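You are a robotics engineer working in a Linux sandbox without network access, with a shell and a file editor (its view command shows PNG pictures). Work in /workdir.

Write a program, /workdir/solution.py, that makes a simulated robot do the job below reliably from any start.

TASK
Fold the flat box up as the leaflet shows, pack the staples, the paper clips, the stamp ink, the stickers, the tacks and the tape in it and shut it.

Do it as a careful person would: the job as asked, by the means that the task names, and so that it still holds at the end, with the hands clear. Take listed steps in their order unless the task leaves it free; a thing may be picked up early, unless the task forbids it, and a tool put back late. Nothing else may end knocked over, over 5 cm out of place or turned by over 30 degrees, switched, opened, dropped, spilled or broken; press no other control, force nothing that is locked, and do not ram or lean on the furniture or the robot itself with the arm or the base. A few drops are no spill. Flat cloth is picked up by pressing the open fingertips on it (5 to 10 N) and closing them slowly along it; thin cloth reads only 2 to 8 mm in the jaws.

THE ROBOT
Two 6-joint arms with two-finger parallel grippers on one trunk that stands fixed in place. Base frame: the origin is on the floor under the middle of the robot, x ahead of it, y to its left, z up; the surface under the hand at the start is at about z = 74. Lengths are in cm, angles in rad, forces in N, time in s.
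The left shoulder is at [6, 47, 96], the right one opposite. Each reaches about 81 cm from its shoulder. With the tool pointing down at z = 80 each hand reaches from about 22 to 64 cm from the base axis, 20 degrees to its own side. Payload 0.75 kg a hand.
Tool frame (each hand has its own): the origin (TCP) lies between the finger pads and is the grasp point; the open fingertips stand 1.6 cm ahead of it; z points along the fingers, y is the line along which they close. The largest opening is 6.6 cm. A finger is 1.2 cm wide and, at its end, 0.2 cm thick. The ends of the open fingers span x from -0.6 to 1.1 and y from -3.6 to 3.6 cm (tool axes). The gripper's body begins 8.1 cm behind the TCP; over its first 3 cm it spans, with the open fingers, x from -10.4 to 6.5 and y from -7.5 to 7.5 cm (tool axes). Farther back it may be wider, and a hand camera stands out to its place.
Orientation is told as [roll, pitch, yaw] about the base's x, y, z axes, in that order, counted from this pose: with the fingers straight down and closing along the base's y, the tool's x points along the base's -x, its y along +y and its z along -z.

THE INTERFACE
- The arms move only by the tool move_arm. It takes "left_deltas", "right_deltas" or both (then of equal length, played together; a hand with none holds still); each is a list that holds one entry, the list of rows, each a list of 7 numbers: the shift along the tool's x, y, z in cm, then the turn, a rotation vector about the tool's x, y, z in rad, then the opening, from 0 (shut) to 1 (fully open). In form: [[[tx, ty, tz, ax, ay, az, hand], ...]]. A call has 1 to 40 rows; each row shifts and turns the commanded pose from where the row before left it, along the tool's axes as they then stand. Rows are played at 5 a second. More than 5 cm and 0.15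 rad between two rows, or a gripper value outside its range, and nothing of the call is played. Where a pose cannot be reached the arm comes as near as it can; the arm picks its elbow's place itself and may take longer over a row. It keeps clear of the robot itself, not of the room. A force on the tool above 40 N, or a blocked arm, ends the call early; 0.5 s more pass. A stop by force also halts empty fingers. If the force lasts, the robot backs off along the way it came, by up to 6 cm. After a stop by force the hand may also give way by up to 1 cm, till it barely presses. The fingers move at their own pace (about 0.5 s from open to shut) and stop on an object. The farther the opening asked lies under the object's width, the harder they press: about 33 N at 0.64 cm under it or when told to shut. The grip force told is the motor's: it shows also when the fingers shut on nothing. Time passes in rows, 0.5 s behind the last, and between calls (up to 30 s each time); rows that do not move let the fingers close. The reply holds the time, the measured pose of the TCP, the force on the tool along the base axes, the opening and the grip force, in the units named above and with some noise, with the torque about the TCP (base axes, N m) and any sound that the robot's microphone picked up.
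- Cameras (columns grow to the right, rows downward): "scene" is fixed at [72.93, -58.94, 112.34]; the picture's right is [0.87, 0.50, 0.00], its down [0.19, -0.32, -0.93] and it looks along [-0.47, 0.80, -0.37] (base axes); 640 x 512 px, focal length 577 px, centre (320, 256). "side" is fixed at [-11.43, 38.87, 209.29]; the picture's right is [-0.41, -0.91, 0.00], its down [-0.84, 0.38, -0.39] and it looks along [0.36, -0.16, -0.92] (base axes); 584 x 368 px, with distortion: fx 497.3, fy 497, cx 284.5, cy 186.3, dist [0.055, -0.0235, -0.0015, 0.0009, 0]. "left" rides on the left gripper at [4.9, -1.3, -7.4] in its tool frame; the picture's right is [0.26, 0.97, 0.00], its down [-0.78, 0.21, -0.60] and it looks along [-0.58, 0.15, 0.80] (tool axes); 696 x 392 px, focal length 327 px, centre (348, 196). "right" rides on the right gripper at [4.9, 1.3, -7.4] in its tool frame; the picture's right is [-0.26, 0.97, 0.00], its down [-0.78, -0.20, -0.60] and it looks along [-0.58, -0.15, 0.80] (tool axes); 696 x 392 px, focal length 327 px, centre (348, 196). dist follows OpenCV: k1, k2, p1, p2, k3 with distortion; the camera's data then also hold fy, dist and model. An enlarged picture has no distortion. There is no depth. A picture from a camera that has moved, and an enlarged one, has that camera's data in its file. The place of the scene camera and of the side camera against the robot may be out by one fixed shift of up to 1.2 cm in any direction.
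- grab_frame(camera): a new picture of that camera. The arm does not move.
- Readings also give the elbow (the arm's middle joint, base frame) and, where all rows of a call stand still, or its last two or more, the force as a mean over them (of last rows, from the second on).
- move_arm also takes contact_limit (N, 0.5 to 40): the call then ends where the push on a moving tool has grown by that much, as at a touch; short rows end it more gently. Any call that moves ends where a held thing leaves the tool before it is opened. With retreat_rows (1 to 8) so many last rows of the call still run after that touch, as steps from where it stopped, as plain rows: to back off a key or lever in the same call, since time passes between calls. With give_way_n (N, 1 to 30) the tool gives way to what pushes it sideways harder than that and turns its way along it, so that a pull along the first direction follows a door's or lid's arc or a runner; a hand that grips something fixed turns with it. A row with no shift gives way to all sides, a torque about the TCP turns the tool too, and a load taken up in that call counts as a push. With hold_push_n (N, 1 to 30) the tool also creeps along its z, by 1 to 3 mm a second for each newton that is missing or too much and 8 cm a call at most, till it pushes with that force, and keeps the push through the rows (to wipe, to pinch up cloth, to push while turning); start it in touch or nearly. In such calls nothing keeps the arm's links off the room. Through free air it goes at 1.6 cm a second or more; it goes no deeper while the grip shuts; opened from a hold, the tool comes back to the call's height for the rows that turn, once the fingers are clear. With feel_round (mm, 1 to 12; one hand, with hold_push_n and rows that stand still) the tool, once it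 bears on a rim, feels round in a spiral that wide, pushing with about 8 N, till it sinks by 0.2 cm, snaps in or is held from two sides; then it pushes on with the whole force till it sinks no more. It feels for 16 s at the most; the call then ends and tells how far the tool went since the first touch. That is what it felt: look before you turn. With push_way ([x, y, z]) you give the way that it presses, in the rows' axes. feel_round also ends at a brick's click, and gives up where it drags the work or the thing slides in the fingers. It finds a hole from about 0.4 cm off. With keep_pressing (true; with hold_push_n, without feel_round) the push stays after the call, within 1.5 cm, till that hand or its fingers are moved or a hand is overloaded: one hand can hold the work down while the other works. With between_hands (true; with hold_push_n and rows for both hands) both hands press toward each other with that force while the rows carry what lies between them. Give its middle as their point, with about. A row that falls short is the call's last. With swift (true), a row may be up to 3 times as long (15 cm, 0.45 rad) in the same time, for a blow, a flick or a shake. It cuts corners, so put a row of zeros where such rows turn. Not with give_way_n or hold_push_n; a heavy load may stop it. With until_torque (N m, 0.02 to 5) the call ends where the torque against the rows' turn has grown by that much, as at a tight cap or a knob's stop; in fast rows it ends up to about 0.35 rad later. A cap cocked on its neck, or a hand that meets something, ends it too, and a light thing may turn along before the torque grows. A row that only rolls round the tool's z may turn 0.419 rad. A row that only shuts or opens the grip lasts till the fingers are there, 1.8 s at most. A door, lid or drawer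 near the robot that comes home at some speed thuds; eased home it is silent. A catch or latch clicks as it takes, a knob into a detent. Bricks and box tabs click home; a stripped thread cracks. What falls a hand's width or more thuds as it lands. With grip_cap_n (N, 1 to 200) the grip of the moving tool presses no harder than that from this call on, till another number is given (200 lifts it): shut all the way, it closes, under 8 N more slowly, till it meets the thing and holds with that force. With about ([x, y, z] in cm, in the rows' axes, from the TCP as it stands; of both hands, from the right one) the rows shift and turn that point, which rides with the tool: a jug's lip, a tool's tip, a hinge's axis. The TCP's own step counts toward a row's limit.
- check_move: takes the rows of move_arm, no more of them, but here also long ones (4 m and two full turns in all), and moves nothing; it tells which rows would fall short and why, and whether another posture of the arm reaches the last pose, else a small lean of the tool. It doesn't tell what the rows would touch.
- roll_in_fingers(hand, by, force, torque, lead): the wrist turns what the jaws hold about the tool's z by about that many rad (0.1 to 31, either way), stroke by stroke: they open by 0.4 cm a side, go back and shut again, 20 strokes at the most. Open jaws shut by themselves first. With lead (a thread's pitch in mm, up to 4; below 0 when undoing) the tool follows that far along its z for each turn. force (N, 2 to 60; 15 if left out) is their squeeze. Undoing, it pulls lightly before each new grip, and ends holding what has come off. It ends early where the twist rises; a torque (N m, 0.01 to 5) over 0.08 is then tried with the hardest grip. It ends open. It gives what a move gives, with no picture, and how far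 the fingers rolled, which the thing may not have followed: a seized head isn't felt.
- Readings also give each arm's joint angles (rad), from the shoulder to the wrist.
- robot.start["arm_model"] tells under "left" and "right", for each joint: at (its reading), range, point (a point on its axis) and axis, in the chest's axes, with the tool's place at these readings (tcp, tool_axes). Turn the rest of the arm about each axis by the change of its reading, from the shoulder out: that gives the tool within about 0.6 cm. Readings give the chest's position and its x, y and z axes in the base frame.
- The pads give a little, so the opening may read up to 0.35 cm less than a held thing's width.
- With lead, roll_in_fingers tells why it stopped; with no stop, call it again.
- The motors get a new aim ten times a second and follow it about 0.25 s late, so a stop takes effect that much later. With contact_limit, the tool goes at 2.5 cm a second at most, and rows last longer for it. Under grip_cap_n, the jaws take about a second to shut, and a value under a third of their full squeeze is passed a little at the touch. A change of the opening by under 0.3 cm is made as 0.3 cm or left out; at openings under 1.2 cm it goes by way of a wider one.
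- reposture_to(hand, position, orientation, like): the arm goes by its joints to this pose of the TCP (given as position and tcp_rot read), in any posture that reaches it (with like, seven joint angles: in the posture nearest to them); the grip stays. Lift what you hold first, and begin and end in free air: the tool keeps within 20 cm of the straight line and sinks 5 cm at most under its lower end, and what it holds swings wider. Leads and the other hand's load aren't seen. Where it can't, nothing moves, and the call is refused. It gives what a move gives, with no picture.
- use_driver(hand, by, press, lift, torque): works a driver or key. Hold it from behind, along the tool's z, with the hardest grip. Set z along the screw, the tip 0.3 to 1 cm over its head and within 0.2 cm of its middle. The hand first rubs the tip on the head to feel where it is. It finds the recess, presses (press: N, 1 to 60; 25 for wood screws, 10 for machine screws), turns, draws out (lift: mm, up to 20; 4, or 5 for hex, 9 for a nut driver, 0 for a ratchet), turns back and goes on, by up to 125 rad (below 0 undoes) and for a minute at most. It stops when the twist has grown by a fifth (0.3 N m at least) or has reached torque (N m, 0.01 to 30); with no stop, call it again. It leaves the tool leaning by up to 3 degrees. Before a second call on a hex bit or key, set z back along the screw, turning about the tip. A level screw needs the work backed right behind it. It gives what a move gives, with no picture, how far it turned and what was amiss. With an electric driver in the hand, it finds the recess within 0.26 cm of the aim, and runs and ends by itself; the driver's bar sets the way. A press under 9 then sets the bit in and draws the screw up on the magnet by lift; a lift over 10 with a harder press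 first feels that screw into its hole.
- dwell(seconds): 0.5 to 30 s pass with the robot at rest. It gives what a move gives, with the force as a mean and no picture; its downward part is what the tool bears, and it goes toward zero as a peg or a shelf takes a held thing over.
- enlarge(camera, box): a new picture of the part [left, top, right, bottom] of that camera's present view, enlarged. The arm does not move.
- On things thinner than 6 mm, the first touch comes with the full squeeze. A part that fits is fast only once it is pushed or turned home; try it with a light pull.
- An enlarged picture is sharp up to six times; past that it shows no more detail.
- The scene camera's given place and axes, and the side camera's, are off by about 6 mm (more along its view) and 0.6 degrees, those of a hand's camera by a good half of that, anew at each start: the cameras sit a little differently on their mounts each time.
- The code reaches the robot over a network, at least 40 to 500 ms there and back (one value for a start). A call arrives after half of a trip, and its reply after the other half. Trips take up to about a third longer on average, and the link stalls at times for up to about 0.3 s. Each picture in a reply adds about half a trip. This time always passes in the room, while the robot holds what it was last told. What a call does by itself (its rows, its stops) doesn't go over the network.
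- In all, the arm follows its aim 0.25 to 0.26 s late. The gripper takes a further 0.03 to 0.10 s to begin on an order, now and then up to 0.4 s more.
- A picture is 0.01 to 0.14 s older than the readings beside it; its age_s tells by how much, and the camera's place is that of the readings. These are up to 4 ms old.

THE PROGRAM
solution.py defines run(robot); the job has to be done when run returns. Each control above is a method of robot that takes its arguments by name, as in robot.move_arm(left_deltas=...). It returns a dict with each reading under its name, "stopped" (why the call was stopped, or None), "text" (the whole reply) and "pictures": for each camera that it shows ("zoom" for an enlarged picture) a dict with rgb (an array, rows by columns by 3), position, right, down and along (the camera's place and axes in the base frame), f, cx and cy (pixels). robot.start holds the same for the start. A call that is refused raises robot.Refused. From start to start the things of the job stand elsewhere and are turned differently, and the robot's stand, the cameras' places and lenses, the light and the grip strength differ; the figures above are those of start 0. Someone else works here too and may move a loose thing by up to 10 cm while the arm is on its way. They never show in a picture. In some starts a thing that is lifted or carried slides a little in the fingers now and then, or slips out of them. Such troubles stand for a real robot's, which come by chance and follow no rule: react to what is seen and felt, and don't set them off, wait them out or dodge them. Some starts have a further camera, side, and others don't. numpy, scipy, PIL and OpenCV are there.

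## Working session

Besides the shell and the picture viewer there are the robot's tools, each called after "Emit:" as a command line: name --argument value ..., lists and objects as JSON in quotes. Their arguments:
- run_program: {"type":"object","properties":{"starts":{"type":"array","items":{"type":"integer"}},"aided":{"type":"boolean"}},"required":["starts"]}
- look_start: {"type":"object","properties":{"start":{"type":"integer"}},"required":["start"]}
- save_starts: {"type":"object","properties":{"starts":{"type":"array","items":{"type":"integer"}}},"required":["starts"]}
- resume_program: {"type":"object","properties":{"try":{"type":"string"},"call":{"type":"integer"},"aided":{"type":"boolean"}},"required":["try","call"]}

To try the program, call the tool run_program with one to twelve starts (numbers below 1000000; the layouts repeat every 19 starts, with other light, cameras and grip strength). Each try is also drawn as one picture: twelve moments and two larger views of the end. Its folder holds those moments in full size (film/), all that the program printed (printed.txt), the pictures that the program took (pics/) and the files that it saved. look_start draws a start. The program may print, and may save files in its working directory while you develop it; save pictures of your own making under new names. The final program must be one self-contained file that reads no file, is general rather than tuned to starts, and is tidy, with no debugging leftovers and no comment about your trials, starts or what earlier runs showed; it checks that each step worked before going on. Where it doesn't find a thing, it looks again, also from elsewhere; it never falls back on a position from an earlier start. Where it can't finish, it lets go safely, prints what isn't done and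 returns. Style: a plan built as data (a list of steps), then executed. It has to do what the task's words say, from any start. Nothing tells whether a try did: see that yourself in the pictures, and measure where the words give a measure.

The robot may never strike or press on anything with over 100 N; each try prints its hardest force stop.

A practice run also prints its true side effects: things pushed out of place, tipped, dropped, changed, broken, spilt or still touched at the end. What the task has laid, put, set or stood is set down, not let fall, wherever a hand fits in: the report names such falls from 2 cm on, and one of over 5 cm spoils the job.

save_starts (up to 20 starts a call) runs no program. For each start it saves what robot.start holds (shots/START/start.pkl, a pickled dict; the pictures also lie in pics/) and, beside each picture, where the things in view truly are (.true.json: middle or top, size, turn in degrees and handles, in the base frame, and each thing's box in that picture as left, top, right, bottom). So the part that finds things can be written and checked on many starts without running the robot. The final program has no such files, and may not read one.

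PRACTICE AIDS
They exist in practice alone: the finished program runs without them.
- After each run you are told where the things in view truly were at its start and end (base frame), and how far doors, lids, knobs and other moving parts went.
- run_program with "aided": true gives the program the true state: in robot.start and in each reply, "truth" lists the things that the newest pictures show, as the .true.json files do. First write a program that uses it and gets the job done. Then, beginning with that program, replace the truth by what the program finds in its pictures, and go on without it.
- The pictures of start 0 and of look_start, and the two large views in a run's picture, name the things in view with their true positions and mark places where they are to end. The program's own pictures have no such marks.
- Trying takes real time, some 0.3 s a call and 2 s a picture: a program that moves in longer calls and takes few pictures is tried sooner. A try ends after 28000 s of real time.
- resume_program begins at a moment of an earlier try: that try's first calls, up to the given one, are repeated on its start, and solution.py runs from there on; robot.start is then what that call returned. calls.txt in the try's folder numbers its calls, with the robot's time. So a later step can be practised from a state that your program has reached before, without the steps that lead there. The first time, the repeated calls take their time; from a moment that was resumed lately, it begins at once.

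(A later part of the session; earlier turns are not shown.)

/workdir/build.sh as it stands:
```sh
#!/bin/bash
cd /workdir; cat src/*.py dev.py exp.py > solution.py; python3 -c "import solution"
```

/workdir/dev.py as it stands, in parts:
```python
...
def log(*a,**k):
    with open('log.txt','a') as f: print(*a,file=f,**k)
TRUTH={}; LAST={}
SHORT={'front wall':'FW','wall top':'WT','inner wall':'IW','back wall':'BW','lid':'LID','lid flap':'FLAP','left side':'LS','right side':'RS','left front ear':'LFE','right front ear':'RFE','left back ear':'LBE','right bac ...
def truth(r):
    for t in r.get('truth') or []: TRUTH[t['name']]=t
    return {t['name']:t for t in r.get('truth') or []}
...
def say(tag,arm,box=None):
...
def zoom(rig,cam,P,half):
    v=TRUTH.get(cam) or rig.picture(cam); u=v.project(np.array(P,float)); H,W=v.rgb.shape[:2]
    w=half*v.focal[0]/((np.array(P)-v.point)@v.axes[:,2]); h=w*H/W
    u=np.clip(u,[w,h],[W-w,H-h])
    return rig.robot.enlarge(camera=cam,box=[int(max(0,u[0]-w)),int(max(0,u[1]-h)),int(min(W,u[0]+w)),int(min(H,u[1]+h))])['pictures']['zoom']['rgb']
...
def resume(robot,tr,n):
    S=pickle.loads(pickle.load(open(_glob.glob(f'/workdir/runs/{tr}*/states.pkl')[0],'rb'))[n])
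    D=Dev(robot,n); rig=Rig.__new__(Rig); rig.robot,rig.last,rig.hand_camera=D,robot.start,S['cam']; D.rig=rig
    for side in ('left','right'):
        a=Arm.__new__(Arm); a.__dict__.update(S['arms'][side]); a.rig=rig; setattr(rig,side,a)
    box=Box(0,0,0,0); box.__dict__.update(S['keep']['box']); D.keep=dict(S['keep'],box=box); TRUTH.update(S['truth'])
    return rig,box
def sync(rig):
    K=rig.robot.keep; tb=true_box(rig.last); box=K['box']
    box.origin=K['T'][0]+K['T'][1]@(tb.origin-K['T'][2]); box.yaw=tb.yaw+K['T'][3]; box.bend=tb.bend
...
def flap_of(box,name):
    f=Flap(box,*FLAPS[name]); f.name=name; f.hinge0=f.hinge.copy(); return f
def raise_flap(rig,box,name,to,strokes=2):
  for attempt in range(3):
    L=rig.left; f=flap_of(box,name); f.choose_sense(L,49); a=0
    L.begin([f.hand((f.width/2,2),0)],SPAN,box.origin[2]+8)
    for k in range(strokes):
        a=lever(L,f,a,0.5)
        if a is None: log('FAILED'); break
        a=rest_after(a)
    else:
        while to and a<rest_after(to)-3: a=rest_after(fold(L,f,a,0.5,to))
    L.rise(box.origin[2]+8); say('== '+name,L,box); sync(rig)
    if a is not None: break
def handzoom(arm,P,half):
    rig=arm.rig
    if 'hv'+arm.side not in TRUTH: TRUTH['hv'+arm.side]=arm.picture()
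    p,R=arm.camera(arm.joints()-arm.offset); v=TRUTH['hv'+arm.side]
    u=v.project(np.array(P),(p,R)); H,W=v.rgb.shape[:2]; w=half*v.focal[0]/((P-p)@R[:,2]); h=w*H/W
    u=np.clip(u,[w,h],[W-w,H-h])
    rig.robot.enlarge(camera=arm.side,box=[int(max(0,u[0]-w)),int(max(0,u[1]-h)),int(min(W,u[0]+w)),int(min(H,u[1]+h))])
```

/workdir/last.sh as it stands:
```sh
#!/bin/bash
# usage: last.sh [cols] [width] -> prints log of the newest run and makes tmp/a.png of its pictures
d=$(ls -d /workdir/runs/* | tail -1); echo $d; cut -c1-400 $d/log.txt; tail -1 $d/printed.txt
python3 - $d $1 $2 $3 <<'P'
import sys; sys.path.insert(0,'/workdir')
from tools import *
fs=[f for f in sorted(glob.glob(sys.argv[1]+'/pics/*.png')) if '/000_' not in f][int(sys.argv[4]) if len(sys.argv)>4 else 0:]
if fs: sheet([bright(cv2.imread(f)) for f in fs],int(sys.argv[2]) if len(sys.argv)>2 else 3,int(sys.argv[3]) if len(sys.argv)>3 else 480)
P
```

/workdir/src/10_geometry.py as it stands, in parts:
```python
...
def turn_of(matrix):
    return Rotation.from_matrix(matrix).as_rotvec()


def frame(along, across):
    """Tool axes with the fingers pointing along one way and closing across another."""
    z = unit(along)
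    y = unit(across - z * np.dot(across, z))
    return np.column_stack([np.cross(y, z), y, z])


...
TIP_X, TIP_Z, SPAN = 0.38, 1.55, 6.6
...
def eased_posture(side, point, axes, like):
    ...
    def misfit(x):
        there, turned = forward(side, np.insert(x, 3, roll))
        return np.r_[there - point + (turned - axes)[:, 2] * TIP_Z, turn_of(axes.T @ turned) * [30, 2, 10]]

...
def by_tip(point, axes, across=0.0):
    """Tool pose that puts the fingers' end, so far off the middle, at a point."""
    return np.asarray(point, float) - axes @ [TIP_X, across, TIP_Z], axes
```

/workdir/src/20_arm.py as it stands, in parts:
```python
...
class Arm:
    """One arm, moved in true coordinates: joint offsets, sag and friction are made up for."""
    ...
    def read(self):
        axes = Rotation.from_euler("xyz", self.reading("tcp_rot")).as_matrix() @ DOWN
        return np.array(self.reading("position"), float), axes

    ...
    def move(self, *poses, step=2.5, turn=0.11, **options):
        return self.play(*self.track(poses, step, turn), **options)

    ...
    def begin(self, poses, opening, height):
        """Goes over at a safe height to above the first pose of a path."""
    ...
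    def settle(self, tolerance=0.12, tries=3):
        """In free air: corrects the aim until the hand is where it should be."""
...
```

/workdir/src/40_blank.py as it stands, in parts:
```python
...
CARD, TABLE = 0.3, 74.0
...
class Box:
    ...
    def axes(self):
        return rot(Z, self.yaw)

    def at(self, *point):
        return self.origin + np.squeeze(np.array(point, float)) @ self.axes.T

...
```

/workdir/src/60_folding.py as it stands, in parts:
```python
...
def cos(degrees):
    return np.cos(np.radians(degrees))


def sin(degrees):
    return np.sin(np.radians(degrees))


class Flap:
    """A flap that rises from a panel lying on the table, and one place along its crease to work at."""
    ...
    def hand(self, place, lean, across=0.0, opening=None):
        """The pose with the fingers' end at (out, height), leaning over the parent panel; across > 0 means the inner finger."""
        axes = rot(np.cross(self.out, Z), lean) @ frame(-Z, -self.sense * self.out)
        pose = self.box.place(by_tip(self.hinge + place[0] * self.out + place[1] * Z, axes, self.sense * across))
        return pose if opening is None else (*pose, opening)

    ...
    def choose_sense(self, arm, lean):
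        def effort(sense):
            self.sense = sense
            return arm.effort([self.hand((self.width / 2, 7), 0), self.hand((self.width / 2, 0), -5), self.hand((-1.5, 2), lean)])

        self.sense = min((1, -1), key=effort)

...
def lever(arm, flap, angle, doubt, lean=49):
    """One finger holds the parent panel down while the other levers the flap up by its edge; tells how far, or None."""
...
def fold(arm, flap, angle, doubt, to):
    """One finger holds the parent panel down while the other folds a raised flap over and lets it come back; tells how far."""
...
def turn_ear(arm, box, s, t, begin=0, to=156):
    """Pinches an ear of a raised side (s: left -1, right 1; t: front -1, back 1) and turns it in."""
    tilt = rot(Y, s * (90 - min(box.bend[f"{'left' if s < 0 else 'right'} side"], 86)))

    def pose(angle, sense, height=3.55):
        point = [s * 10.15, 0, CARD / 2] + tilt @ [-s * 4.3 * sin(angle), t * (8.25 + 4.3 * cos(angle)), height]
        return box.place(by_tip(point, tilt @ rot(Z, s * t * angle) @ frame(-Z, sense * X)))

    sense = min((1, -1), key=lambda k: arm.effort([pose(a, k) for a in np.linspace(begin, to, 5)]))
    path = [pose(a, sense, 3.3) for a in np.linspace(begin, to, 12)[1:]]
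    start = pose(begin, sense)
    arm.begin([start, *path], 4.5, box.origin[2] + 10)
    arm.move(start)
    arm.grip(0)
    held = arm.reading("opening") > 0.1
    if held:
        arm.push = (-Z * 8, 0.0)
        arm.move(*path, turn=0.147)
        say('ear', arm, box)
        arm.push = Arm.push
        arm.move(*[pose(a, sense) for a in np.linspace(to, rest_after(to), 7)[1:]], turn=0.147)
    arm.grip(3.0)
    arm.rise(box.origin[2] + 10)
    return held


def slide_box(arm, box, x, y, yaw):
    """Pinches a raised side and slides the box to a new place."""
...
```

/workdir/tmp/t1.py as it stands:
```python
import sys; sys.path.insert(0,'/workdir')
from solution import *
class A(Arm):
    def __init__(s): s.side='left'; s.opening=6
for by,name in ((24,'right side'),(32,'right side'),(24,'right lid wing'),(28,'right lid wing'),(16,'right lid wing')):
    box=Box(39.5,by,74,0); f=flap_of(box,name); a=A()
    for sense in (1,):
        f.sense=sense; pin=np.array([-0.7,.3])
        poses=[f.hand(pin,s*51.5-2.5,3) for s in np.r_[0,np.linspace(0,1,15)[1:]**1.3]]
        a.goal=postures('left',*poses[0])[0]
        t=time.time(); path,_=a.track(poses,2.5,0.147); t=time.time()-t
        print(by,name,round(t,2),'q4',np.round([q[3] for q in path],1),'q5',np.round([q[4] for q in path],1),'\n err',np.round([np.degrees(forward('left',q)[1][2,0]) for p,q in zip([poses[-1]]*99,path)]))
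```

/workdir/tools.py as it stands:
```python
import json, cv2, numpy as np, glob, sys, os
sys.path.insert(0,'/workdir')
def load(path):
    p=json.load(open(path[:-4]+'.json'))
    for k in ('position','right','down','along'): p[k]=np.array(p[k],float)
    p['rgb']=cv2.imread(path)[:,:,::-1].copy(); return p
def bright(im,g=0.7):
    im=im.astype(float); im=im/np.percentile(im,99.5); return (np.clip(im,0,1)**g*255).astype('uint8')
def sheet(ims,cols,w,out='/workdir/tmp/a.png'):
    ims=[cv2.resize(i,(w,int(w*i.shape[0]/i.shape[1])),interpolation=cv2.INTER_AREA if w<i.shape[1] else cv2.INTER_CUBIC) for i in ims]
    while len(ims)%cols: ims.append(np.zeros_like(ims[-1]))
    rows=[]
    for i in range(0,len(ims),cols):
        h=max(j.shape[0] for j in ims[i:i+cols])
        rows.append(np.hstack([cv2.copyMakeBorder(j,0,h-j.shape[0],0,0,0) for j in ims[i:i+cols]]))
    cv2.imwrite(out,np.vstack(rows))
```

```bash
cd /workdir && sed -i 's/for sense in (1,):/for sense in (1,-1):/; s/        t=time.time(); path,_=a.track(poses,2.5,0.147); t=time.time()-t/        try: t=time.time(); path,_=a.track(poses,2.5,0.147); t=time.time()-t\n        except Trouble: continue/' tmp/t1.py; python3 tmp/t1.py
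```

```text
24 right side 0.02 q4 [ 0.   0.  -0.  -0.  -0.1 -0.1 -0.2 -0.3 -0.4 -0.6 -0.8 -0.9 -1.  -1.2 -1.3 -1.5 -1.7 -1.8 -2. ] q5 [1.1 1.  1.  0.9 0.8 0.7 0.7 0.6 0.5 0.4 0.4 0.4 0.4 0.4 0.4 0.4 0.4 0.5 0.5] 
 err [-0.  0. -0. -0. -0. -0.  0.  0.  0. -0.  0. -0.  0.  0. -0.  0.  0.  0.  0.]
32 right side 0.03 q4 [ 0.   0.  -0.  -0.  -0.1 -0.1 -0.2 -0.3 -0.4 -0.5 -0.7 -0.8 -0.9 -1.1 -1.2 -1.4 -1.5 -1.7 -1.8 -2.  -2.1 -2.2 -2.4] q5 [1.  0.9 0.9 0.8 0.7 0.6 0.5 0.5 0.4 0.3 0.3 0.3 0.2 0.2 0.2 0.3 0.3 0.3 0.3 0.3 0.4 0.4 0.5] 
 err [ 0. -0. -0. -0. -0. -0.  0.  0.  0. -0.  0. -0. -3. -0.  0.  1.  1.  1.  1.  0.  0.  0. -0.]
24 right lid wing 0.02 q4 [-0.  -0.   0.   0.   0.   0.   0.   0.   0.   0.   0.1  0.1  0.1  0.3  0.1 -0.  -0.  -0.  -0. ] q5 [ 0.9  0.9  0.8  0.7  0.6  0.5  0.5  0.3  0.2  0.1  0.1  0.1  0.   0.  -0.  -0.1 -0.3 -0.4 -0.6] 
 err [ 0. -0.  0.  0. -0.  0.  0.  0.  0.  0. -0. -0.  0. -0. -0. -0.  0. -0. -0.]
24 right lid wing 0.01 q4 [ 0.   0.  -0.  -0.  -0.  -0.  -0.  -0.  -0.  -0.  -0.1 -0.1 -0.1 -0.3 -0.1  0.   0.   0.   0. ] q5 [ 0.9  0.9  0.8  0.7  0.6  0.5  0.5  0.3  0.2  0.1  0.1  0.1  0.   0.  -0.  -0.1 -0.3 -0.4 -0.6] 
 err [ 0. -0.  0.  0. -0.  0.  0.  0.  0.  0. -0. -0.  0. -0. -0. -0.  0. -0. -0.]
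28 right lid wing 0.04 q4 [-0.  -0.   0.   0.   0.   0.   0.1  0.1  0.2  0.3  0.4  0.6  0.7  0.9  0.7  0.6  0.4  0.3  0.1 -0.1 -0.2 -0.3 -0.2 -0.2] q5 [ 0.9  0.9  0.8  0.7  0.6  0.6  0.5  0.4  0.2  0.1  0.1  0.1  0.1  0.  -0.  -0.  -0.1 -0.1 -0.1 -0.1 -0.2 -0.3 -0.4 -0.6] 
 err [-0.  0.  0. -0.  0. -0. -0. -0. -0.  0.  0.  0.  0.  1.  2.  3.  3.  3.  3.  2.  1. -0. -0. -0.]
16 right lid wing 0.06 q4 [ 0.   0.  -0.  -0.  -0.  -0.1 -0.1 -0.2 -0.3 -0.4 -0.6 -0.7 -0.8 -1.  -1.1 -1.  -0.8 -0.7 -0.5 -0.3 -0.2 -0.   0.1  0.3  0.5  0.4  0.4] q5 [ 0.9  0.9  0.8  0.7  0.7  0.6  0.5  0.4  0.3  0.2  0.2  0.2  0.1  0.1  0.  -0.1 -0.1 -0.1 -0.1 -0.1 -0.2 -0.2 -0.2 -0.3 -0.3 -0.4 -0.6] 
 err [ 0.  0.  0.  0. -0. -0.  0. -0. -0.  0.  0.  0. -0.  1.  3.  6.  7.  7.  7.  6.  6.  5.  4.  2.  1. -0.  0.]
16 right lid wing 0.08 q4 [ 0.   0.  -0.  -0.  -0.  -0.1 -0.1 -0.2 -0.3 -0.4 -0.6 -0.7 -0.9 -1.  -1.2 -1.3 -1.5 -1.7 -1.8 -2.  -2.1 -2.3 -2.5 -2.6 -2.7] q5 [0.9 0.9 0.8 0.7 0.7 0.6 0.5 0.4 0.3 0.2 0.2 0.2 0.1 0.1 0.  0.3 0.2 0.2 0.2 0.2 0.2 0.3 0.3 0.4 0.6] 
 err [-0.  0.  0.  0.  0. -0.  0. -0.  0.  0. -0. -0.  0. -2. -3.  5.  4.  3.  3.  1.  1.  1.  0.  0.  0.]
```

```bash
cd /workdir && python3 - <<'P'
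s=open('src/10_geometry.py').read()
s=s.replace("turn_of(axes.T @ turned) * [30, 2, 10]]","turn_of(axes.T @ turned) * [30, 2, 10], x - np.delete(like, 3)]")
open('src/10_geometry.py','w').write(s)
s=open('src/60_folding.py').read()
s=s.replace("SQUEEZE","10").replace("INWARD","7")
s=s.replace("return arm.effort([self.hand((self.width / 2, 7), 0), self.hand((self.width / 2, 0), -5), self.hand((-1.5, 2), lean)])","return arm.effort([self.hand((self.width / 2, 7), 0), self.hand((self.width / 2, 0), -5), self.hand((-1.5, 0), lean, 3)])")
open('src/60_folding.py','w').write(s)
s=open('dev.py').read()
old=s[s.index('def raise_flap('):s.index('def handzoom')]
new='''def raise_flap(rig,box,name,enough,to=154):
    L=rig.left; f=flap_of(box,name); f.choose_sense(L,49); sense,press=f.sense,16
    L.begin([f.hand((f.width/2,7),0),f.hand((f.width/2,0),-5),f.hand((-1.5,0),49,3)],SPAN,box.origin[2]+8)
    for k in range(7):
        a=box.bend[name]; f=flap_of(box,name); f.sense,f.press=sense,press
        if a>=enough: break
        if a<36: lever(L,f,a if a>12 else 0,0.4)
        else: fold(L,f,a,0.4,to)
        press=f.press; sync(rig)
    L.move(f.hand((f.width/2,7),0),turn=0.147); say('== '+name,L,box); sync(rig)
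'''
open('dev.py','w').write(s.replace(old,new))
P
cat > exp.py <<'P'
def run(robot):
    rig,box=resume(robot,'048',61); L=rig.left; sync(rig)
    raise_flap(rig,box,'left side',76)
    raise_flap(rig,box,'right side',76)
    slide_box(L,box,39,24,0); say('== slid',L,box); sync(rig)
    for s,t in ((1,-1),(-1,-1),(1,1),(-1,1)):
        ok=turn_ear(L,box,s,t,-2,159); say(f'== ear {ok}',L,box); sync(rig)
    raise_flap(rig,box,'inner wall',14)
P
./build.sh
```

```text
(no output)
```

Emit:
resume_program --try "048_start11" --call 61 --aided true

```text
start 11: the program crashed; ended at 222 s after 47 calls; force stops 0; side effects: none; picture: runs/057_start11/film.png
truly, at the start (base frame, cm): flat box middle [42.7, 23.6, 74.1], turned -3.0 degrees; staples middle [33.3, -20.1, 75.3], turned -22.0 degrees; flat box inside top [42.7, 23.8, 74.3], turned -3.0 degrees; paper clips middle [41.3, -23.9, 75.4], turned -29.0 degrees; stamp ink middle [36.6, -13.1, 75.7], turned -23.0 degrees; stickers middle [44.6, -16.8, 75.3], turned -27.0 degrees; tacks middle [39.9, -6.0, 75.4], turned -20.0 degrees; tape middle [47.9, -9.7, 75.3], turned -28.0 degrees; grey goods tray middle [40.6, -14.9, 74.6], turned -25.0 degrees; flat box left front ear middle [29.3, 13.0, 74.1], turned to -0.0 degrees (shut 90.0, open 0.0); flat box inner wall middle [41.8, 6.4, 74.1], turned to -0.0 degrees (shut 90.0, open 0.0); flat box wall top middle [41.9, 9.3, 74.1], turned to -0.0 degrees (shut 90.0, open 0.0); flat box front wall middle [42.1, 12.3, 74.1], turned to -0.0 degrees (shut 90.0, open 0.0); flat box left side middle [29.9, 24.3, 74.1], turned to 0.0 degrees (shut 90.0, open 0.0); flat box right front ear middle [54.9, 11.7, 74.1], turned to -0.0 degrees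 (shut 90.0, open 0.0); flat box left back ear middle [30.5, 35.5, 74.1], turned to 0.0 degrees (shut 90.0, open 0.0)
truly, at the end (base frame, cm): flat box middle [38.8, 24.2, 74.2], turned 0.0 degrees; staples middle [33.3, -20.1, 75.3], turned -22.0 degrees; flat box inside top [38.8, 24.3, 74.3], turned 0.0 degrees; paper clips middle [41.3, -23.9, 75.4], turned -29.0 degrees; stamp ink middle [36.6, -13.1, 75.7], turned -23.0 degrees; stickers middle [44.6, -16.8, 75.3], turned -27.0 degrees; tacks middle [39.9, -6.0, 75.4], turned -20.0 degrees; tape middle [47.9, -9.7, 75.3], turned -28.0 degrees; flat box right side middle [49.6, 24.1, 76.7], turned to 76.7 degrees (shut 90.0, open 0.0); flat box right front ear middle [49.6, 12.9, 76.7], turned to -1.8 degrees (shut 90.0, open 0.0); flat box right back ear middle [49.7, 35.4, 76.7], turned to -1.8 degrees (shut 90.0, open 0.0); flat box front wall middle [38.8, 12.8, 74.2], turned to 0.1 degrees (shut 90.0, open 0.0); flat box back wall middle [38.9, 35.5, 74.2], turned to -0.1 degrees (shut 90.0, open 0.0); flat box wall top middle [38.8, 9.9, 74.2], turned to -0.0 degrees (shut 90.0, open 0.0); flat box inner wall middle [38.7, 6.9, 74.2], turned to -0.0 degrees (shut 90.0, open 0.0); flat box left side middle [28.1, 24.2, 76.8], turned to 76.9 degrees (shut 90.0, open 0.0)
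truly, parts that move: flat box left front ear turns from 90 (shut) to 0 (open) degrees: -0 at the start, -10 to -0 on the way, -0.6 at the end; flat box inner wall turns from 90 (shut) to 0 (open) degrees: -0 at the start, -0 to -0 on the way, -0 at the end; flat box wall top turns from 90 (shut) to 0 (open) degrees: -0 at the start, -0.1 to -0 on the way, -0 at the end; flat box front wall turns from 90 (shut) to 0 (open) degrees: -0 at the start, -0 to 0.3 on the way, 0.1 at the end; flat box left side turns from 90 (shut) to 0 (open) degrees: 0 at the start, 0 to 142.3 on the way, 76.9 at the end; flat box right front ear turns from 90 (shut) to 0 (open) degrees: -0 at the start, -12.3 to 0.3 on the way, -1.8 at the end; flat box left back ear turns from 90 (shut) to 0 (open) degrees: 0 at the start, -10 to 0 on the way, -0.5 at the end; flat box back wall turns from 90 (shut) to 0 (open) degrees: -0 at the start, -0.1 to 0.1 on the way, -0.1 at the end
Traceback (most recent call last):
  File "solution.py", line 855, in run
    ok=turn_ear(L,box,s,t,-2,159); say(f'== ear {ok}',L,box); sync(rig)
  File "solution.py", line 691, in turn_ear
    arm.begin([start, *path], 4.5, box.origin[2] + 10)
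    ~~~~~~~~~^^^^^^^^^^^^^^^^^^^^^^^^^^^^^^^^^^^^^^^^^
  File "solution.py", line 255, in begin
    raise Trouble(f"the {self.side} hand cannot work at {np.round(poses[0][0])}")
<run_path>.Trouble: the left hand cannot work at [50. 11. 79.]
```

```bash
cd /workdir && ./last.sh 4 400
```

```text
/workdir/runs/057_start11
| press in=-5.4,0.37 o=6.55 t=-2 F=23 g=0 a=74 h=0.1 | over 154 in=-4.9,0.67 o=2.85 t=36 F=22 g=10 a=142 h=0.2 | back in=-5.3,0.40 o=6.25 t=0 F=6 g=1 a=78 h=-0.1
#70 == left side t=136 l tip=[-12.62  -0.06   7.01] miss=[ 0.2 -0.1  0. ] F=[ 2 -1  0] o=6.55/0 box=38.9,26.0,0,0 LS=78
| press in=-0.8,0.45 o=6.44 t=-2 F=21 g=0 a=0 h=0.1 | shut in=-0.8,0.48 o=6.10 t=-2 F=21 g=9 a=0 h=-0.1 | tilt 56 in=-0.8,0.65 o=4.96 t=48 F=22 g=9 a=49 h=-1.2
| press in=-2.0,0.47 o=6.51 t=-2 F=22 g=0 a=19 h=-0.4 | shut in=-1.5,0.46 o=6.29 t=-2 F=22 g=9 a=19 h=-0.2 | tilt 86 in=-1.3,0.70 o=4.62 t=48 F=18 g=7 a=76 h=-1.1
| press in=-2.8,0.44 o=6.47 t=-3 F=24 g=0 a=34 h=-0.6 | over 146 in=-2.8,0.55 o=1.33 t=49 F=26 g=12 a=141 h=-0.7 | back in=-2.8,0.48 o=5.55 t=25 F=15 g=0 a=72 h=-0.8
| press in=-5.6,0.44 o=6.44 t=-3 F=32 g=0 a=72 h=-0.3 | over 154 in=-5.3,0.75 o=2.55 t=36 F=16 g=6 a=141 h=-1.1 | back in=-5.7,0.43 o=6.10 t=-0 F=15 g=2 a=77 h=-1.2
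#101 == right side t=211 l tip=[12.66  0.28  6.78] miss=[-0.2  0.3 -0.2] F=[-3  2  0] o=6.59/0 box=33.2,26.4,-2,0 RS=77 RFE=-2 RBE=-2
#108 == slid t=221 l tip=[10.18 -0.02  8.26] miss=[-0.  -0.  -0.2] F=[ 0  0 -1] o=3.00/0 box=38.8,24.2,0,0 LS=77
<run_path>.Trouble: the left hand cannot work at [50. 11. 79.]
```

```bash
cd /workdir && cat > src/65_front.py <<'P'
# ---------------------------------------------------------------- the double front wall

def hold_down(arm, box, u, v, across, force=18):
    """Presses the open fingers on the box's floor and leaves them there."""
    def pose(z):
        return box.place(by_tip((u, v, z), frame(-Z, across)))

    arm.begin([pose(CARD)], SPAN, box.origin[2] + 10)
    arm.move(pose(CARD + 0.7))
    arm.push = (-Z * force, 0.0)
    arm.move(pose(CARD), step=0.3)
    arm.push = Arm.push


def on_inner_wall(wall, bend, radius):
    """How far out and how high a spot on the inner wall's outer face is."""
    top, way = wall + bend / 2, wall + bend
    return np.array([5.4 * cos(wall) + 0.6 * cos(top) + radius * cos(way) + CARD / 2 * sin(way),
                     CARD / 2 + 5.4 * sin(wall) + 0.6 * sin(top) + radius * sin(way) - CARD / 2 * cos(way)])


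def roll_path(box, u, lean):
    """The poses in which a leaning hand scoops up the front wall and rolls the inner wall over the ears."""
    wall = Flap(box, (u, -8.65), (0, -1), 5.4)
    wall.sense = -1
    edge = on_inner_wall(0, 20, 5.15)[0]
    path = [wall.hand(place, -lean, 0, 0) for place in ((edge + 1.5, 2.0), (edge + 1.2, 0.45), (edge - 0.5, 0.45))]
    for state in ((12, 32, 4.0), (30, 42, 3.6), (50, 52, 3.4), (70, 60, 3.2), (90, 68, 3.0), (92, 90, 2.7), (91, 110, 2.4), (90, 125, 2.3)):
        place = on_inner_wall(*state)
        gap = (0.3 - place[0]) / cos(lean) if state[0] > 80 else max(0.0, min(state[0] - 30, 40) / 10)
        path.append(wall.hand(place, -lean, gap / 2, gap))
    return path


P
cat > exp.py <<'P'
def run(robot):
    rig,box=resume(robot,'057',108); L,R=rig.left,rig.right; sync(rig)
    slide_box(L,box,35.5,26,0); say('== slid',L,box); sync(rig)
    for s,t in ((1,-1),(1,1),(-1,1),(-1,-1)):
        if (s,t)==(-1,1): slide_box(L,box,38,24,0); say('== slid',L,box); sync(rig)
        ok=turn_ear(L,box,s,t,-2,159); say(f'== ear {ok}',L,box); sync(rig)
    raise_flap(rig,box,'inner wall',14)
    hold_down(L,box,0,3.5,-X); say('pin',L,box); sync(rig)
    path=roll_path(box,-8,40)
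    R.begin(path,0,box.origin[2]+10); say('begin',R,box)
    for k,p in enumerate(path):
        R.move(p,step=1.5)
        if k==0: R.settle()
        say(f'p{k}',R,box)
        if k in (2,5,7,10): zoom(rig,'scene',box.at(0,-9,4),22)
P
./build.sh
```

```text
(no output)
```

Emit:
resume_program --try "057_start11" --call 108 --aided true

```text
start 11: the program crashed; ended at 374 s after 65 calls; force stops 0; side effects: flat box is still touched; flat box left side is still touched; picture: runs/058_start11/film.png
truly, at the start (base frame, cm): flat box middle [42.7, 23.6, 74.1], turned -3.0 degrees; staples middle [33.3, -20.1, 75.3], turned -22.0 degrees; flat box inside top [42.7, 23.8, 74.3], turned -3.0 degrees; paper clips middle [41.3, -23.9, 75.4], turned -29.0 degrees; stamp ink middle [36.6, -13.1, 75.7], turned -23.0 degrees; stickers middle [44.6, -16.8, 75.3], turned -27.0 degrees; tacks middle [39.9, -6.0, 75.4], turned -20.0 degrees; tape middle [47.9, -9.7, 75.3], turned -28.0 degrees; grey goods tray middle [40.6, -14.9, 74.6], turned -25.0 degrees; flat box left front ear middle [29.3, 13.0, 74.1], turned to -0.0 degrees (shut 90.0, open 0.0); flat box inner wall middle [41.8, 6.4, 74.1], turned to -0.0 degrees (shut 90.0, open 0.0); flat box wall top middle [41.9, 9.3, 74.1], turned to -0.0 degrees (shut 90.0, open 0.0); flat box front wall middle [42.1, 12.3, 74.1], turned to -0.0 degrees (shut 90.0, open 0.0); flat box left side middle [29.9, 24.3, 74.1], turned to 0.0 degrees (shut 90.0, open 0.0); flat box right front ear middle [54.9, 11.7, 74.1], turned to -0.0 degrees (shut 90.0, open 0.0); flat box left back ear middle [30.5, 35.5, 74.1], turned to 0.0 degrees (shut 90.0, open 0.0)
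truly, at the end (base frame, cm): flat box middle [30.6, 31.5, 74.1], turned 23.0 degrees; staples middle [33.3, -20.1, 75.3], turned -22.0 degrees; flat box inside top [30.5, 31.7, 74.3], turned 23.0 degrees; paper clips middle [41.3, -23.9, 75.4], turned -29.0 degrees; stamp ink middle [36.6, -13.1, 75.7], turned -23.0 degrees; stickers middle [44.6, -16.8, 75.3], turned -27.0 degrees; tacks middle [39.9, -6.0, 75.4], turned -20.0 degrees; tape middle [47.9, -9.7, 75.3], turned -28.0 degrees; flat box back wall middle [26.1, 41.9, 74.1], turned to 0.1 degrees (shut 90.0, open 0.0); flat box left back ear middle [20.1, 36.7, 77.0], turned to 79.1 degrees (shut 90.0, open 0.0); flat box right back ear middle [34.5, 42.8, 77.5], turned to 80.6 degrees (shut 90.0, open 0.0); flat box left side middle [21.0, 27.4, 76.8], turned to 84.8 degrees (shut 90.0, open 0.0); flat box right side middle [40.5, 35.8, 76.7], turned to 74.7 degrees (shut 90.0, open 0.0); flat box right front ear middle [41.5, 26.6, 77.5], turned to 78.9 degrees (shut 90.0, open 0.0); flat box front wall middle [35.0, 21.1, 74.2], turned to 0.1 degrees (shut 90.0, open 0.0); flat box left front ear middle [27.2, 19.2, 77.0], turned to 54.6 degrees (shut 90.0, open 0.0)
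truly, parts that move: flat box left front ear turns from 90 (shut) to 0 (open) degrees: -0 at the start, -10 to 124.6 on the way, 54.6 at the end; flat box inner wall turns from 90 (shut) to 0 (open) degrees: -0 at the start, -0.1 to 62.4 on the way, 28.6 at the end; flat box wall top turns from 90 (shut) to 0 (open) degrees: -0 at the start, -0.1 to 17 on the way, 6.1 at the end; flat box front wall turns from 90 (shut) to 0 (open) degrees: -0 at the start, -0.1 to 0.9 on the way, 0.1 at the end; flat box left side turns from 90 (shut) to 0 (open) degrees: 0 at the start, 0 to 142.3 on the way, 84.8 at the end; flat box right front ear turns from 90 (shut) to 0 (open) degrees: -0 at the start, -12.3 to 152.6 on the way, 78.9 at the end; flat box left back ear turns from 90 (shut) to 0 (open) degrees: 0 at the start, -10 to 154.4 on the way, 79.1 at the end; flat box back wall turns from 90 (shut) to 0 (open) degrees: -0 at the start, -0.7 to 0.2 on the way, 0.1 at the end
Traceback (most recent call last):
  File "solution.py", line 892, in run
    R.begin(path,0,box.origin[2]+10); say('begin',R,box)
    ~~~~~~~^^^^^^^^^^^^^^^^^^^^^^^^^
  File "solution.py", line 255, in begin
    raise Trouble(f"the {self.side} hand cannot work at {np.round(poses[0][0])}")
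<run_path>.Trouble: the right hand cannot work at [32.  8. 77.]
```

```bash
cd /workdir && ./last.sh 4 400
```

```text
/workdir/runs/058_start11
#114 == slid t=230 l tip=[10.2   0.12  8.27] miss=[ 0.   0.1 -0.2] F=[ 1  1 -1] o=3.00/0 box=35.5,26.1,0,0 RS=77 RFE=-2 RBE=-2 LS=77
#118 ear t=244 l tip=[ 9.06 -4.29  3.52] miss=[-0.3 -0.1 -0.2] F=[-4  1  9] o=0.18/33 box=35.8,27.2,-5,0 RFE=153 RS=75
#121 == ear True t=250 l tip=[ 6.7  -8.49  8.39] miss=[-0.1 -0.  -0.2] F=[ 0  0 -2] o=3.00/0 box=36.0,27.1,-5,0 RFE=80
#125 ear t=262 l tip=[9.36 4.03 3.7 ] miss=[-0.2 -0.2 -0. ] F=[-2  1 10] o=0.18/33 box=36.3,26.7,-3,0 RBE=156
#128 == ear True t=268 l tip=[7.04 8.62 8.58] miss=[ 0.1  0.1 -0. ] F=[ 0  0 -2] o=3.00/0 box=36.6,26.7,-3,0 RBE=81
#134 == slid t=278 l tip=[-10.16   0.12   8.47] miss=[0.  0.1 0. ] F=[ 0 -1 -1] o=3.00/0 box=38.1,24.1,0,0 LS=78
#138 ear t=293 l tip=[-9.19  3.93  3.83] miss=[ 0.1 -0.3  0.1] F=[ 0 -2 14] o=0.22/34 box=36.9,23.2,-6,0 LBE=154 LS=83
#141 == ear True t=298 l tip=[-6.66  8.62  8.32] miss=[ 0.   0.1 -0.1] F=[ 1  0 -2] o=3.00/0 box=36.8,23.3,-5,0 LBE=80 LS=78
#145 ear t=310 l tip=[-9.21 -4.33  4.11] miss=[ 0.1 -0.1  0.4] F=[ 0  0 14] o=0.37/33 box=30.3,28.5,27,0 LFE=125 LS=92
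#148 == ear True t=316 l tip=[-6.96 -8.63  8.27] miss=[-0.3 -0.1 -0.1] F=[-1  0 -1] o=3.00/0 box=30.8,28.5,27,0 LFE=55 LS=85
| press in=-1.2,0.34 o=6.51 t=-3 F=20 g=0 a=0 h=0.0 | shut in=-1.2,0.40 o=6.22 t=-3 F=20 g=8 a=0 h=-0.2 | tilt 59 in=-1.2,0.58 o=5.29 t=48 F=21 g=9 a=36 h=-0.9
| press in=-2.0,0.36 o=6.55 t=-3 F=26 g=0 a=12 h=-0.3 | shut in=-1.6,0.36 o=6.44 t=-2 F=27 g=6 a=13 h=0.0 | tilt 83 in=-1.4,0.57 o=4.74 t=48 F=19 g=5 a=62 h=-0.9
#169 == inner wall t=366 l tip=[ -0.15 -17.21   6.76] miss=[-0.1 -0.  -0.2] F=[-2  2  0] o=6.59/0 box=30.5,31.5,23,0 IW=29 WT=6
#173 pin t=374 l tip=[-0.26  4.1   0.35] miss=[-0.5  0.4  0.1] F=[-4  3 26] o=6.55/0 box=30.6,31.5,23,0 
<run_path>.Trouble: the right hand cannot work at [32.  8. 77.]
```

```bash
cd /workdir && python3 - <<'P'
s=open('src/60_folding.py').read()
s=s.replace("path = [pose(a, sense, 3.3) for a","path = [pose(a, sense, 3.45) for a").replace("arm.push = (-Z * 8, 0.0)","arm.push = (-Z * 3, 0.0)")
open('src/60_folding.py','w').write(s)
P
cat > exp.py <<'P'
def run(robot):
    rig,box=resume(robot,'058',141); L,R=rig.left,rig.right; sync(rig)
    ok=turn_ear(L,box,-1,-1,-2,159); say(f'== ear {ok}',L,box); sync(rig)
    slide_box(L,box,38,23,0); say('== slid',L,box); sync(rig)
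    raise_flap(rig,box,'inner wall',11)
    hold_down(L,box,0,3.5,-X); say('pin',L,box); sync(rig)
    path=roll_path(box,-8,40)
    R.begin(path,0,box.origin[2]+10); say('begin',R,box)
    for k,p in enumerate(path):
        R.move(p,step=1.5)
        if k==0: R.settle()
        say(f'p{k}',R,box)
        if k in (2,5,7,10): zoom(rig,'scene',box.at(0,-9,4),22)
P
./build.sh
```

```text
(no output)
```

Emit:
resume_program --try "058_start11" --call 141 --aided true

```text
start 11: the program ran to its end; ended at 391 s after 51 calls; force stops 0; side effects: flat box is still touched; flat box front is still touched; flat box inner is still touched; picture: runs/059_start11/film.png
truly, at the start (base frame, cm): flat box middle [42.7, 23.6, 74.1], turned -3.0 degrees; staples middle [33.3, -20.1, 75.3], turned -22.0 degrees; flat box inside top [42.7, 23.8, 74.3], turned -3.0 degrees; paper clips middle [41.3, -23.9, 75.4], turned -29.0 degrees; stamp ink middle [36.6, -13.1, 75.7], turned -23.0 degrees; stickers middle [44.6, -16.8, 75.3], turned -27.0 degrees; tacks middle [39.9, -6.0, 75.4], turned -20.0 degrees; tape middle [47.9, -9.7, 75.3], turned -28.0 degrees; grey goods tray middle [40.6, -14.9, 74.6], turned -25.0 degrees; flat box left front ear middle [29.3, 13.0, 74.1], turned to -0.0 degrees (shut 90.0, open 0.0); flat box inner wall middle [41.8, 6.4, 74.1], turned to -0.0 degrees (shut 90.0, open 0.0); flat box wall top middle [41.9, 9.3, 74.1], turned to -0.0 degrees (shut 90.0, open 0.0); flat box front wall middle [42.1, 12.3, 74.1], turned to -0.0 degrees (shut 90.0, open 0.0); flat box left side middle [29.9, 24.3, 74.1], turned to 0.0 degrees (shut 90.0, open 0.0); flat box right front ear middle [54.9, 11.7, 74.1], turned to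 -0.0 degrees (shut 90.0, open 0.0); flat box left back ear middle [30.5, 35.5, 74.1], turned to 0.0 degrees (shut 90.0, open 0.0)
truly, at the end (base frame, cm): flat box middle [38.4, 24.4, 74.1], turned 0.0 degrees; staples middle [33.3, -20.1, 75.3], turned -22.0 degrees; flat box inside top [38.4, 24.6, 74.3], turned 0.0 degrees; paper clips middle [41.3, -23.9, 75.4], turned -29.0 degrees; stamp ink middle [36.6, -13.1, 75.7], turned -23.0 degrees; stickers middle [44.6, -16.8, 75.3], turned -27.0 degrees; tacks middle [39.9, -6.0, 75.4], turned -20.0 degrees; tape middle [47.9, -9.7, 75.3], turned -28.0 degrees; flat box left front ear middle [29.8, 17.6, 77.5], turned to 120.3 degrees (shut 90.0, open 0.0); flat box back wall middle [38.4, 35.7, 74.1], turned to 0.2 degrees (shut 90.0, open 0.0); flat box wall top middle [38.4, 16.6, 79.7], turned to 27.2 degrees (shut 90.0, open 0.0); flat box inner wall middle [38.4, 19.3, 80.6], turned to 41.7 degrees (shut 90.0, open 0.0); flat box front wall middle [38.4, 16.1, 76.8], turned to 97.3 degrees (shut 90.0, open 0.0); flat box left back ear middle [30.2, 33.3, 77.6], turned to 78.9 degrees (shut 90.0, open 0.0); flat box left side middle [27.4, 24.4, 76.7], turned to 71.5 degrees (shut 90.0, open 0.0); flat box right back ear middle [46.7, 33.2, 77.6], turned to 80.5 degrees (shut 90.0, open 0.0)
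truly, parts that move: flat box left front ear turns from 90 (shut) to 0 (open) degrees: -0 at the start, -2.2 to 141.1 on the way, 120.3 at the end; flat box inner wall turns from 90 (shut) to 0 (open) degrees: -0 at the start, -0 to 41.7 on the way, 41.7 at the end; flat box wall top turns from 90 (shut) to 0 (open) degrees: -0 at the start, -0.1 to 27.2 on the way, 27.2 at the end; flat box front wall turns from 90 (shut) to 0 (open) degrees: -0 at the start, -1.1 to 98.2 on the way, 97.3 at the end; flat box left side turns from 90 (shut) to 0 (open) degrees: 0 at the start, 0 to 91.2 on the way, 71.5 at the end; flat box right front ear turns from 90 (shut) to 0 (open) degrees: -0 at the start, -1.8 to 152.6 on the way, 79 at the end; flat box left back ear turns from 90 (shut) to 0 (open) degrees: 0 at the start, -3.1 to 154.4 on the way, 78.9 at the end; flat box right side turns from 90 (shut) to 0 (open) degrees: 76.7 at the start, 74.8 to 89.1 on the way, 77 at the end
```

```bash
cd /workdir && ./last.sh 4 400
```

```text
/workdir/runs/059_start11
#145 ear t=310 l tip=[-9.16 -4.46  4.26] miss=[ 0.1 -0.2  0.4] F=[ 0 -2  6] o=0.33/33 box=33.6,26.5,11,0 LFE=141 LS=91 LBE=80 RFE=79 RS=75
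#148 == ear True t=316 l tip=[-7.08 -8.76  8.33] miss=[-0.4 -0.2 -0.1] F=[ 1  0 -1] o=3.00/0 box=33.7,26.4,12,0 LFE=70 LS=79
#155 == slid t=330 l tip=[10.08 -0.11  8.21] miss=[-0.1 -0.1 -0.2] F=[ 1  0 -2] o=3.00/0 box=38.0,23.0,0,0 RS=77 RBE=81
| press in=-0.9,0.36 o=6.44 t=-3 F=23 g=0 a=0 h=0.0 | shut in=-0.8,0.38 o=5.88 t=-3 F=20 g=9 a=0 h=-0.0 | tilt 56 in=-0.8,0.56 o=5.25 t=49 F=26 g=8 a=37 h=-0.5
#165 == inner wall t=354 l tip=[ -0.06 -17.28   7.01] miss=[-0.1 -0.   0. ] F=[-1  2  1] o=6.51/0 box=38.3,24.4,0,0 IW=15 WT=4 FW=-1
#169 pin t=361 l tip=[-0.22  3.94  0.4 ] miss=[-0.2  0.4  0.1] F=[-5  3 26] o=6.44/0 box=38.3,24.4,0,0 FW=1
#170 begin t=368 r tip=[ -8.04 -21.3    8.38] miss=[-0.  -0.3 -0.4] F=[-2 -2  0] o=0.00/26 box=38.4,24.4,0,0 
#174 p0 t=373 r tip=[ -7.93 -21.04   1.87] miss=[ 0.1 -0.  -0.1] F=[-1 -1  1] o=0.00/26 box=38.4,24.4,0,0 
#175 p1 t=374 r tip=[ -7.74 -20.77   0.44] miss=[ 0.2 -0.  -0. ] F=[-2 -2  2] o=0.00/26 box=38.4,24.4,0,0 
#176 p2 t=375 r tip=[ -7.57 -19.27   0.42] miss=[ 0.4 -0.2 -0. ] F=[-1 -2  2] o=0.00/26 box=38.4,24.4,0,0 
#179 p3 t=378 r tip=[ -7.6  -17.85   3.86] miss=[ 0.4 -0.4 -0.4] F=[ 0  0 -4] o=0.00/25 box=38.4,24.4,0,0 IW=24 WT=12
#180 p4 t=379 r tip=[ -7.4  -15.5    6.27] miss=[ 0.6 -0.5 -0.4] F=[-3 -6  1] o=0.00/26 box=38.4,24.4,0,0 IW=33 WT=18 FW=20
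#181 p5 t=381 r tip=[ -7.37 -12.9    7.55] miss=[ 0.6 -0.4 -0. ] F=[-2 -6  2] o=2.00/0 box=38.4,24.4,0,0 LFE=73 IW=35 FW=47 LS=75
#184 p6 t=383 r tip=[ -6.89 -10.48   7.23] miss=[ 1.1 -0.5  0.1] F=[ 0 -6  2] o=3.96/0 box=38.4,24.4,0,0 LFE=84 IW=29 WT=16 FW=75 LS=72
#185 p7 t=384 r tip=[-6.89 -7.54  6.35] miss=[ 1.1 -0.3  0.4] F=[-2 -6  4] o=4.25/0 box=38.4,24.4,0,0 LFE=107 WT=19 IW=33 FW=95
#188 p8 t=387 r tip=[-6.9  -6.92  5.64] miss=[1.1 0.2 1.1] F=[-3 -5  6] o=4.77/0 box=38.4,24.4,0,0 LFE=120 WT=26 IW=39 FW=98
#189 p9 t=388 r tip=[-6.85 -6.67  5.64] miss=[1.1 0.6 1.8] F=[ 2  3 12] o=4.29/3 box=38.4,24.4,0,0 IW=40
#190 p10 t=390 r tip=[-6.82 -6.66  5.75] miss=[1.1 0.8 2.2] F=[ 2  4 11] o=3.89/6 box=38.4,24.4,0,0 IW=41
```

```bash
cd /workdir && python3 - <<'P'
from tools import *
fs=sorted(glob.glob('runs/059*/pics/*zoom.png')); sheet([bright(cv2.imread(f)) for f in fs],2,640)
P
```

```text
(no output)
```

View /workdir/tmp/a.png

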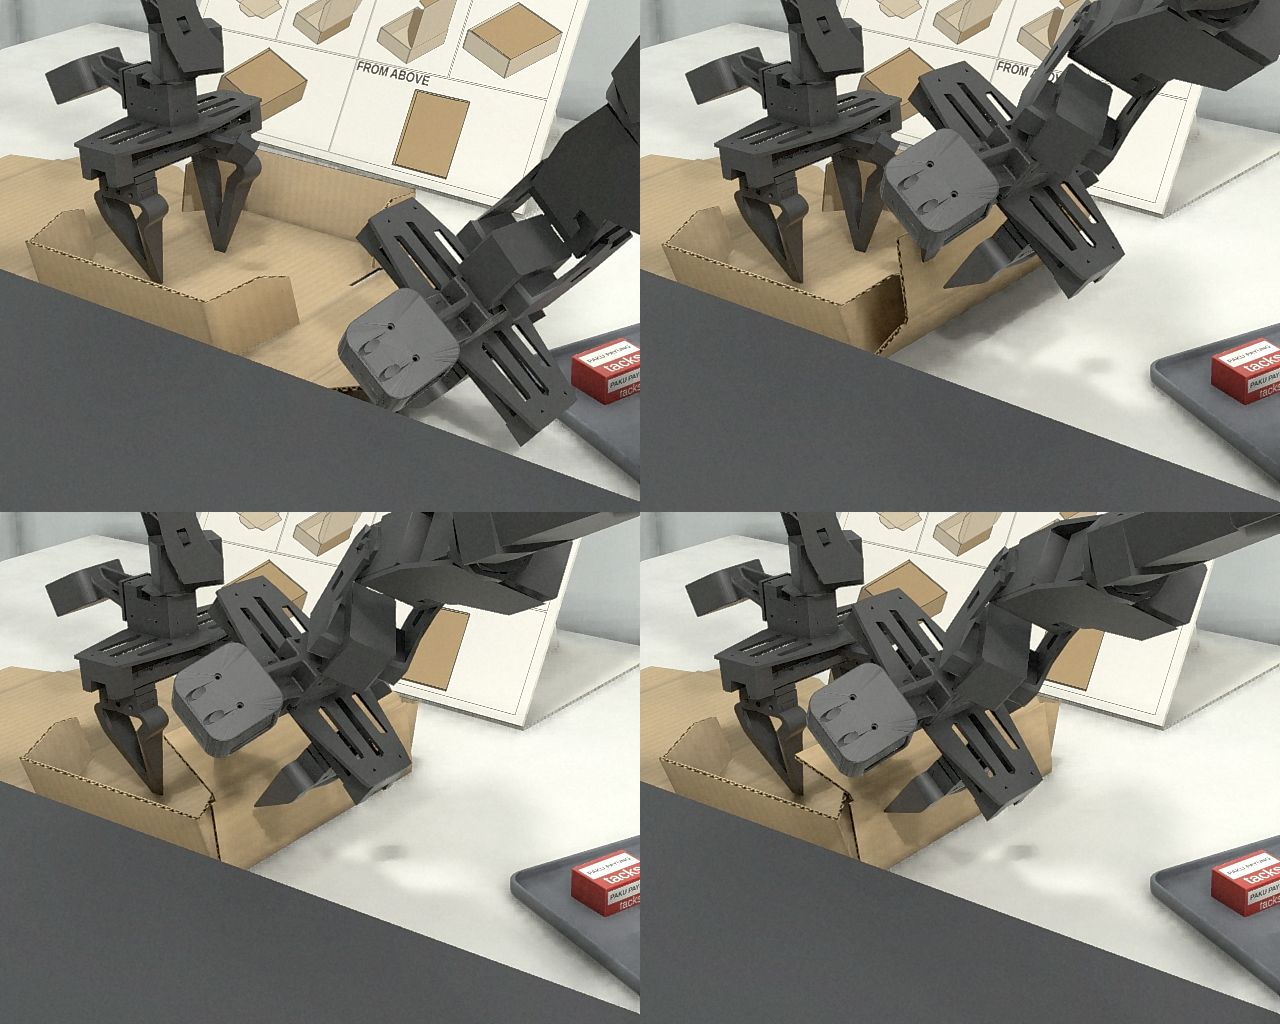

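```bash
cd /workdir && cat > exp.py <<'P'
def allsay(rig,tag,arm,box):
    r=rig.last; T={}
    for cam in ('left','right'): T.update(truth(rig.robot.grab_frame(camera=cam)))
    say(tag,arm,box); log('    ',' '.join(f"{SHORT[n[9:]]}={t['now']:.0f}" for n,t in TRUTH.items() if isinstance(t,dict) and 'now' in t and n[9:] in ('front wall','wall top','inner wall','left side','right side','left front ear','right front ear')), [SHORT[n[9:]] for n in T if 'now' in T[n]])
def run(robot):
    rig,box=resume(robot,'059',190); L,R=rig.left,rig.right
    allsay(rig,'now',R,box)
    wall = Flap(box, (-8, -8.65), (0, -1), 5.4); wall.sense=-1; lean=40
    def pose(st,gap=4.5):
        place=on_inner_wall(*st); return wall.hand(place,-lean,gap/2,gap)
    R.move(pose((90,60,3)),pose((80,50,3)),pose((60,40,3)),step=1.0); allsay(rig,'back',R,box)
    for st in ((75,50,3.2),(84,60,3.2),(86,75,3.1),(86,90,3.0),(86,105,2.8),(86,120,2.6),(86,130,2.4)):
        R.move(pose(st,5),step=1.0); allsay(rig,str(st),R,box)
P
./build.sh
```

```text
(no output)
```

Emit:
resume_program --try "059_start11" --call 190 --aided true

```text
start 11: the program ran to its end; ended at 408 s after 26 calls; force stops 0; side effects: flat box is still touched; flat box inner is still touched; picture: runs/060_start11/film.png
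truly, at the start (base frame, cm): flat box middle [42.7, 23.6, 74.1], turned -3.0 degrees; staples middle [33.3, -20.1, 75.3], turned -22.0 degrees; flat box inside top [42.7, 23.8, 74.3], turned -3.0 degrees; paper clips middle [41.3, -23.9, 75.4], turned -29.0 degrees; stamp ink middle [36.6, -13.1, 75.7], turned -23.0 degrees; stickers middle [44.6, -16.8, 75.3], turned -27.0 degrees; tacks middle [39.9, -6.0, 75.4], turned -20.0 degrees; tape middle [47.9, -9.7, 75.3], turned -28.0 degrees; grey goods tray middle [40.6, -14.9, 74.6], turned -25.0 degrees; flat box left front ear middle [29.3, 13.0, 74.1], turned to -0.0 degrees (shut 90.0, open 0.0); flat box inner wall middle [41.8, 6.4, 74.1], turned to -0.0 degrees (shut 90.0, open 0.0); flat box wall top middle [41.9, 9.3, 74.1], turned to -0.0 degrees (shut 90.0, open 0.0); flat box front wall middle [42.1, 12.3, 74.1], turned to -0.0 degrees (shut 90.0, open 0.0); flat box left side middle [29.9, 24.3, 74.1], turned to 0.0 degrees (shut 90.0, open 0.0); flat box right front ear middle [54.9, 11.7, 74.1], turned to -0.0 degrees (shut 90.0, open 0.0); flat box left back ear middle [30.5, 35.5, 74.1], turned to 0.0 degrees (shut 90.0, open 0.0)
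truly, at the end (base frame, cm): flat box middle [38.4, 24.4, 74.1], turned 0.0 degrees; staples middle [33.3, -20.1, 75.3], turned -22.0 degrees; flat box inside top [38.4, 24.5, 74.3], turned 0.0 degrees; paper clips middle [41.3, -23.9, 75.4], turned -29.0 degrees; stamp ink middle [36.6, -13.1, 75.7], turned -23.0 degrees; stickers middle [44.6, -16.8, 75.3], turned -27.0 degrees; tacks middle [39.9, -6.0, 75.4], turned -20.0 degrees; tape middle [47.9, -9.7, 75.3], turned -28.0 degrees; flat box left front ear middle [29.9, 17.3, 77.5], turned to 113.7 degrees (shut 90.0, open 0.0); flat box back wall middle [38.5, 35.7, 74.1], turned to 0.2 degrees (shut 90.0, open 0.0); flat box wall top middle [38.4, 16.4, 79.7], turned to 26.1 degrees (shut 90.0, open 0.0); flat box inner wall middle [38.4, 19.0, 80.9], turned to 39.0 degrees (shut 90.0, open 0.0); flat box front wall middle [38.4, 16.0, 76.8], turned to 95.2 degrees (shut 90.0, open 0.0); flat box left back ear middle [30.1, 33.3, 77.6], turned to 78.9 degrees (shut 90.0, open 0.0); flat box right back ear middle [46.8, 33.2, 77.6], turned to 80.5 degrees (shut 90.0, open 0.0); flat box left side middle [27.4, 24.4, 76.7], turned to 70.5 degrees (shut 90.0, open 0.0)
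truly, parts that move: flat box left front ear turns from 90 (shut) to 0 (open) degrees: -0 at the start, -2.2 to 141.1 on the way, 113.7 at the end; flat box inner wall turns from 90 (shut) to 0 (open) degrees: -0 at the start, -0 to 41.6 on the way, 39 at the end; flat box wall top turns from 90 (shut) to 0 (open) degrees: -0 at the start, -0 to 27.2 on the way, 26.1 at the end; flat box front wall turns from 90 (shut) to 0 (open) degrees: -0 at the start, -1.1 to 98.4 on the way, 95.2 at the end; flat box left side turns from 90 (shut) to 0 (open) degrees: 0 at the start, 0 to 91.2 on the way, 70.5 at the end; flat box right front ear turns from 90 (shut) to 0 (open) degrees: -0 at the start, -0 to 79.3 on the way, 79 at the end; flat box left back ear turns from 90 (shut) to 0 (open) degrees: 0 at the start, 0 to 79.7 on the way, 78.9 at the end; flat box back wall turns from 90 (shut) to 0 (open) degrees: -0.3 at the start, -0.3 to 0.2 on the way, 0.2 at the end
```

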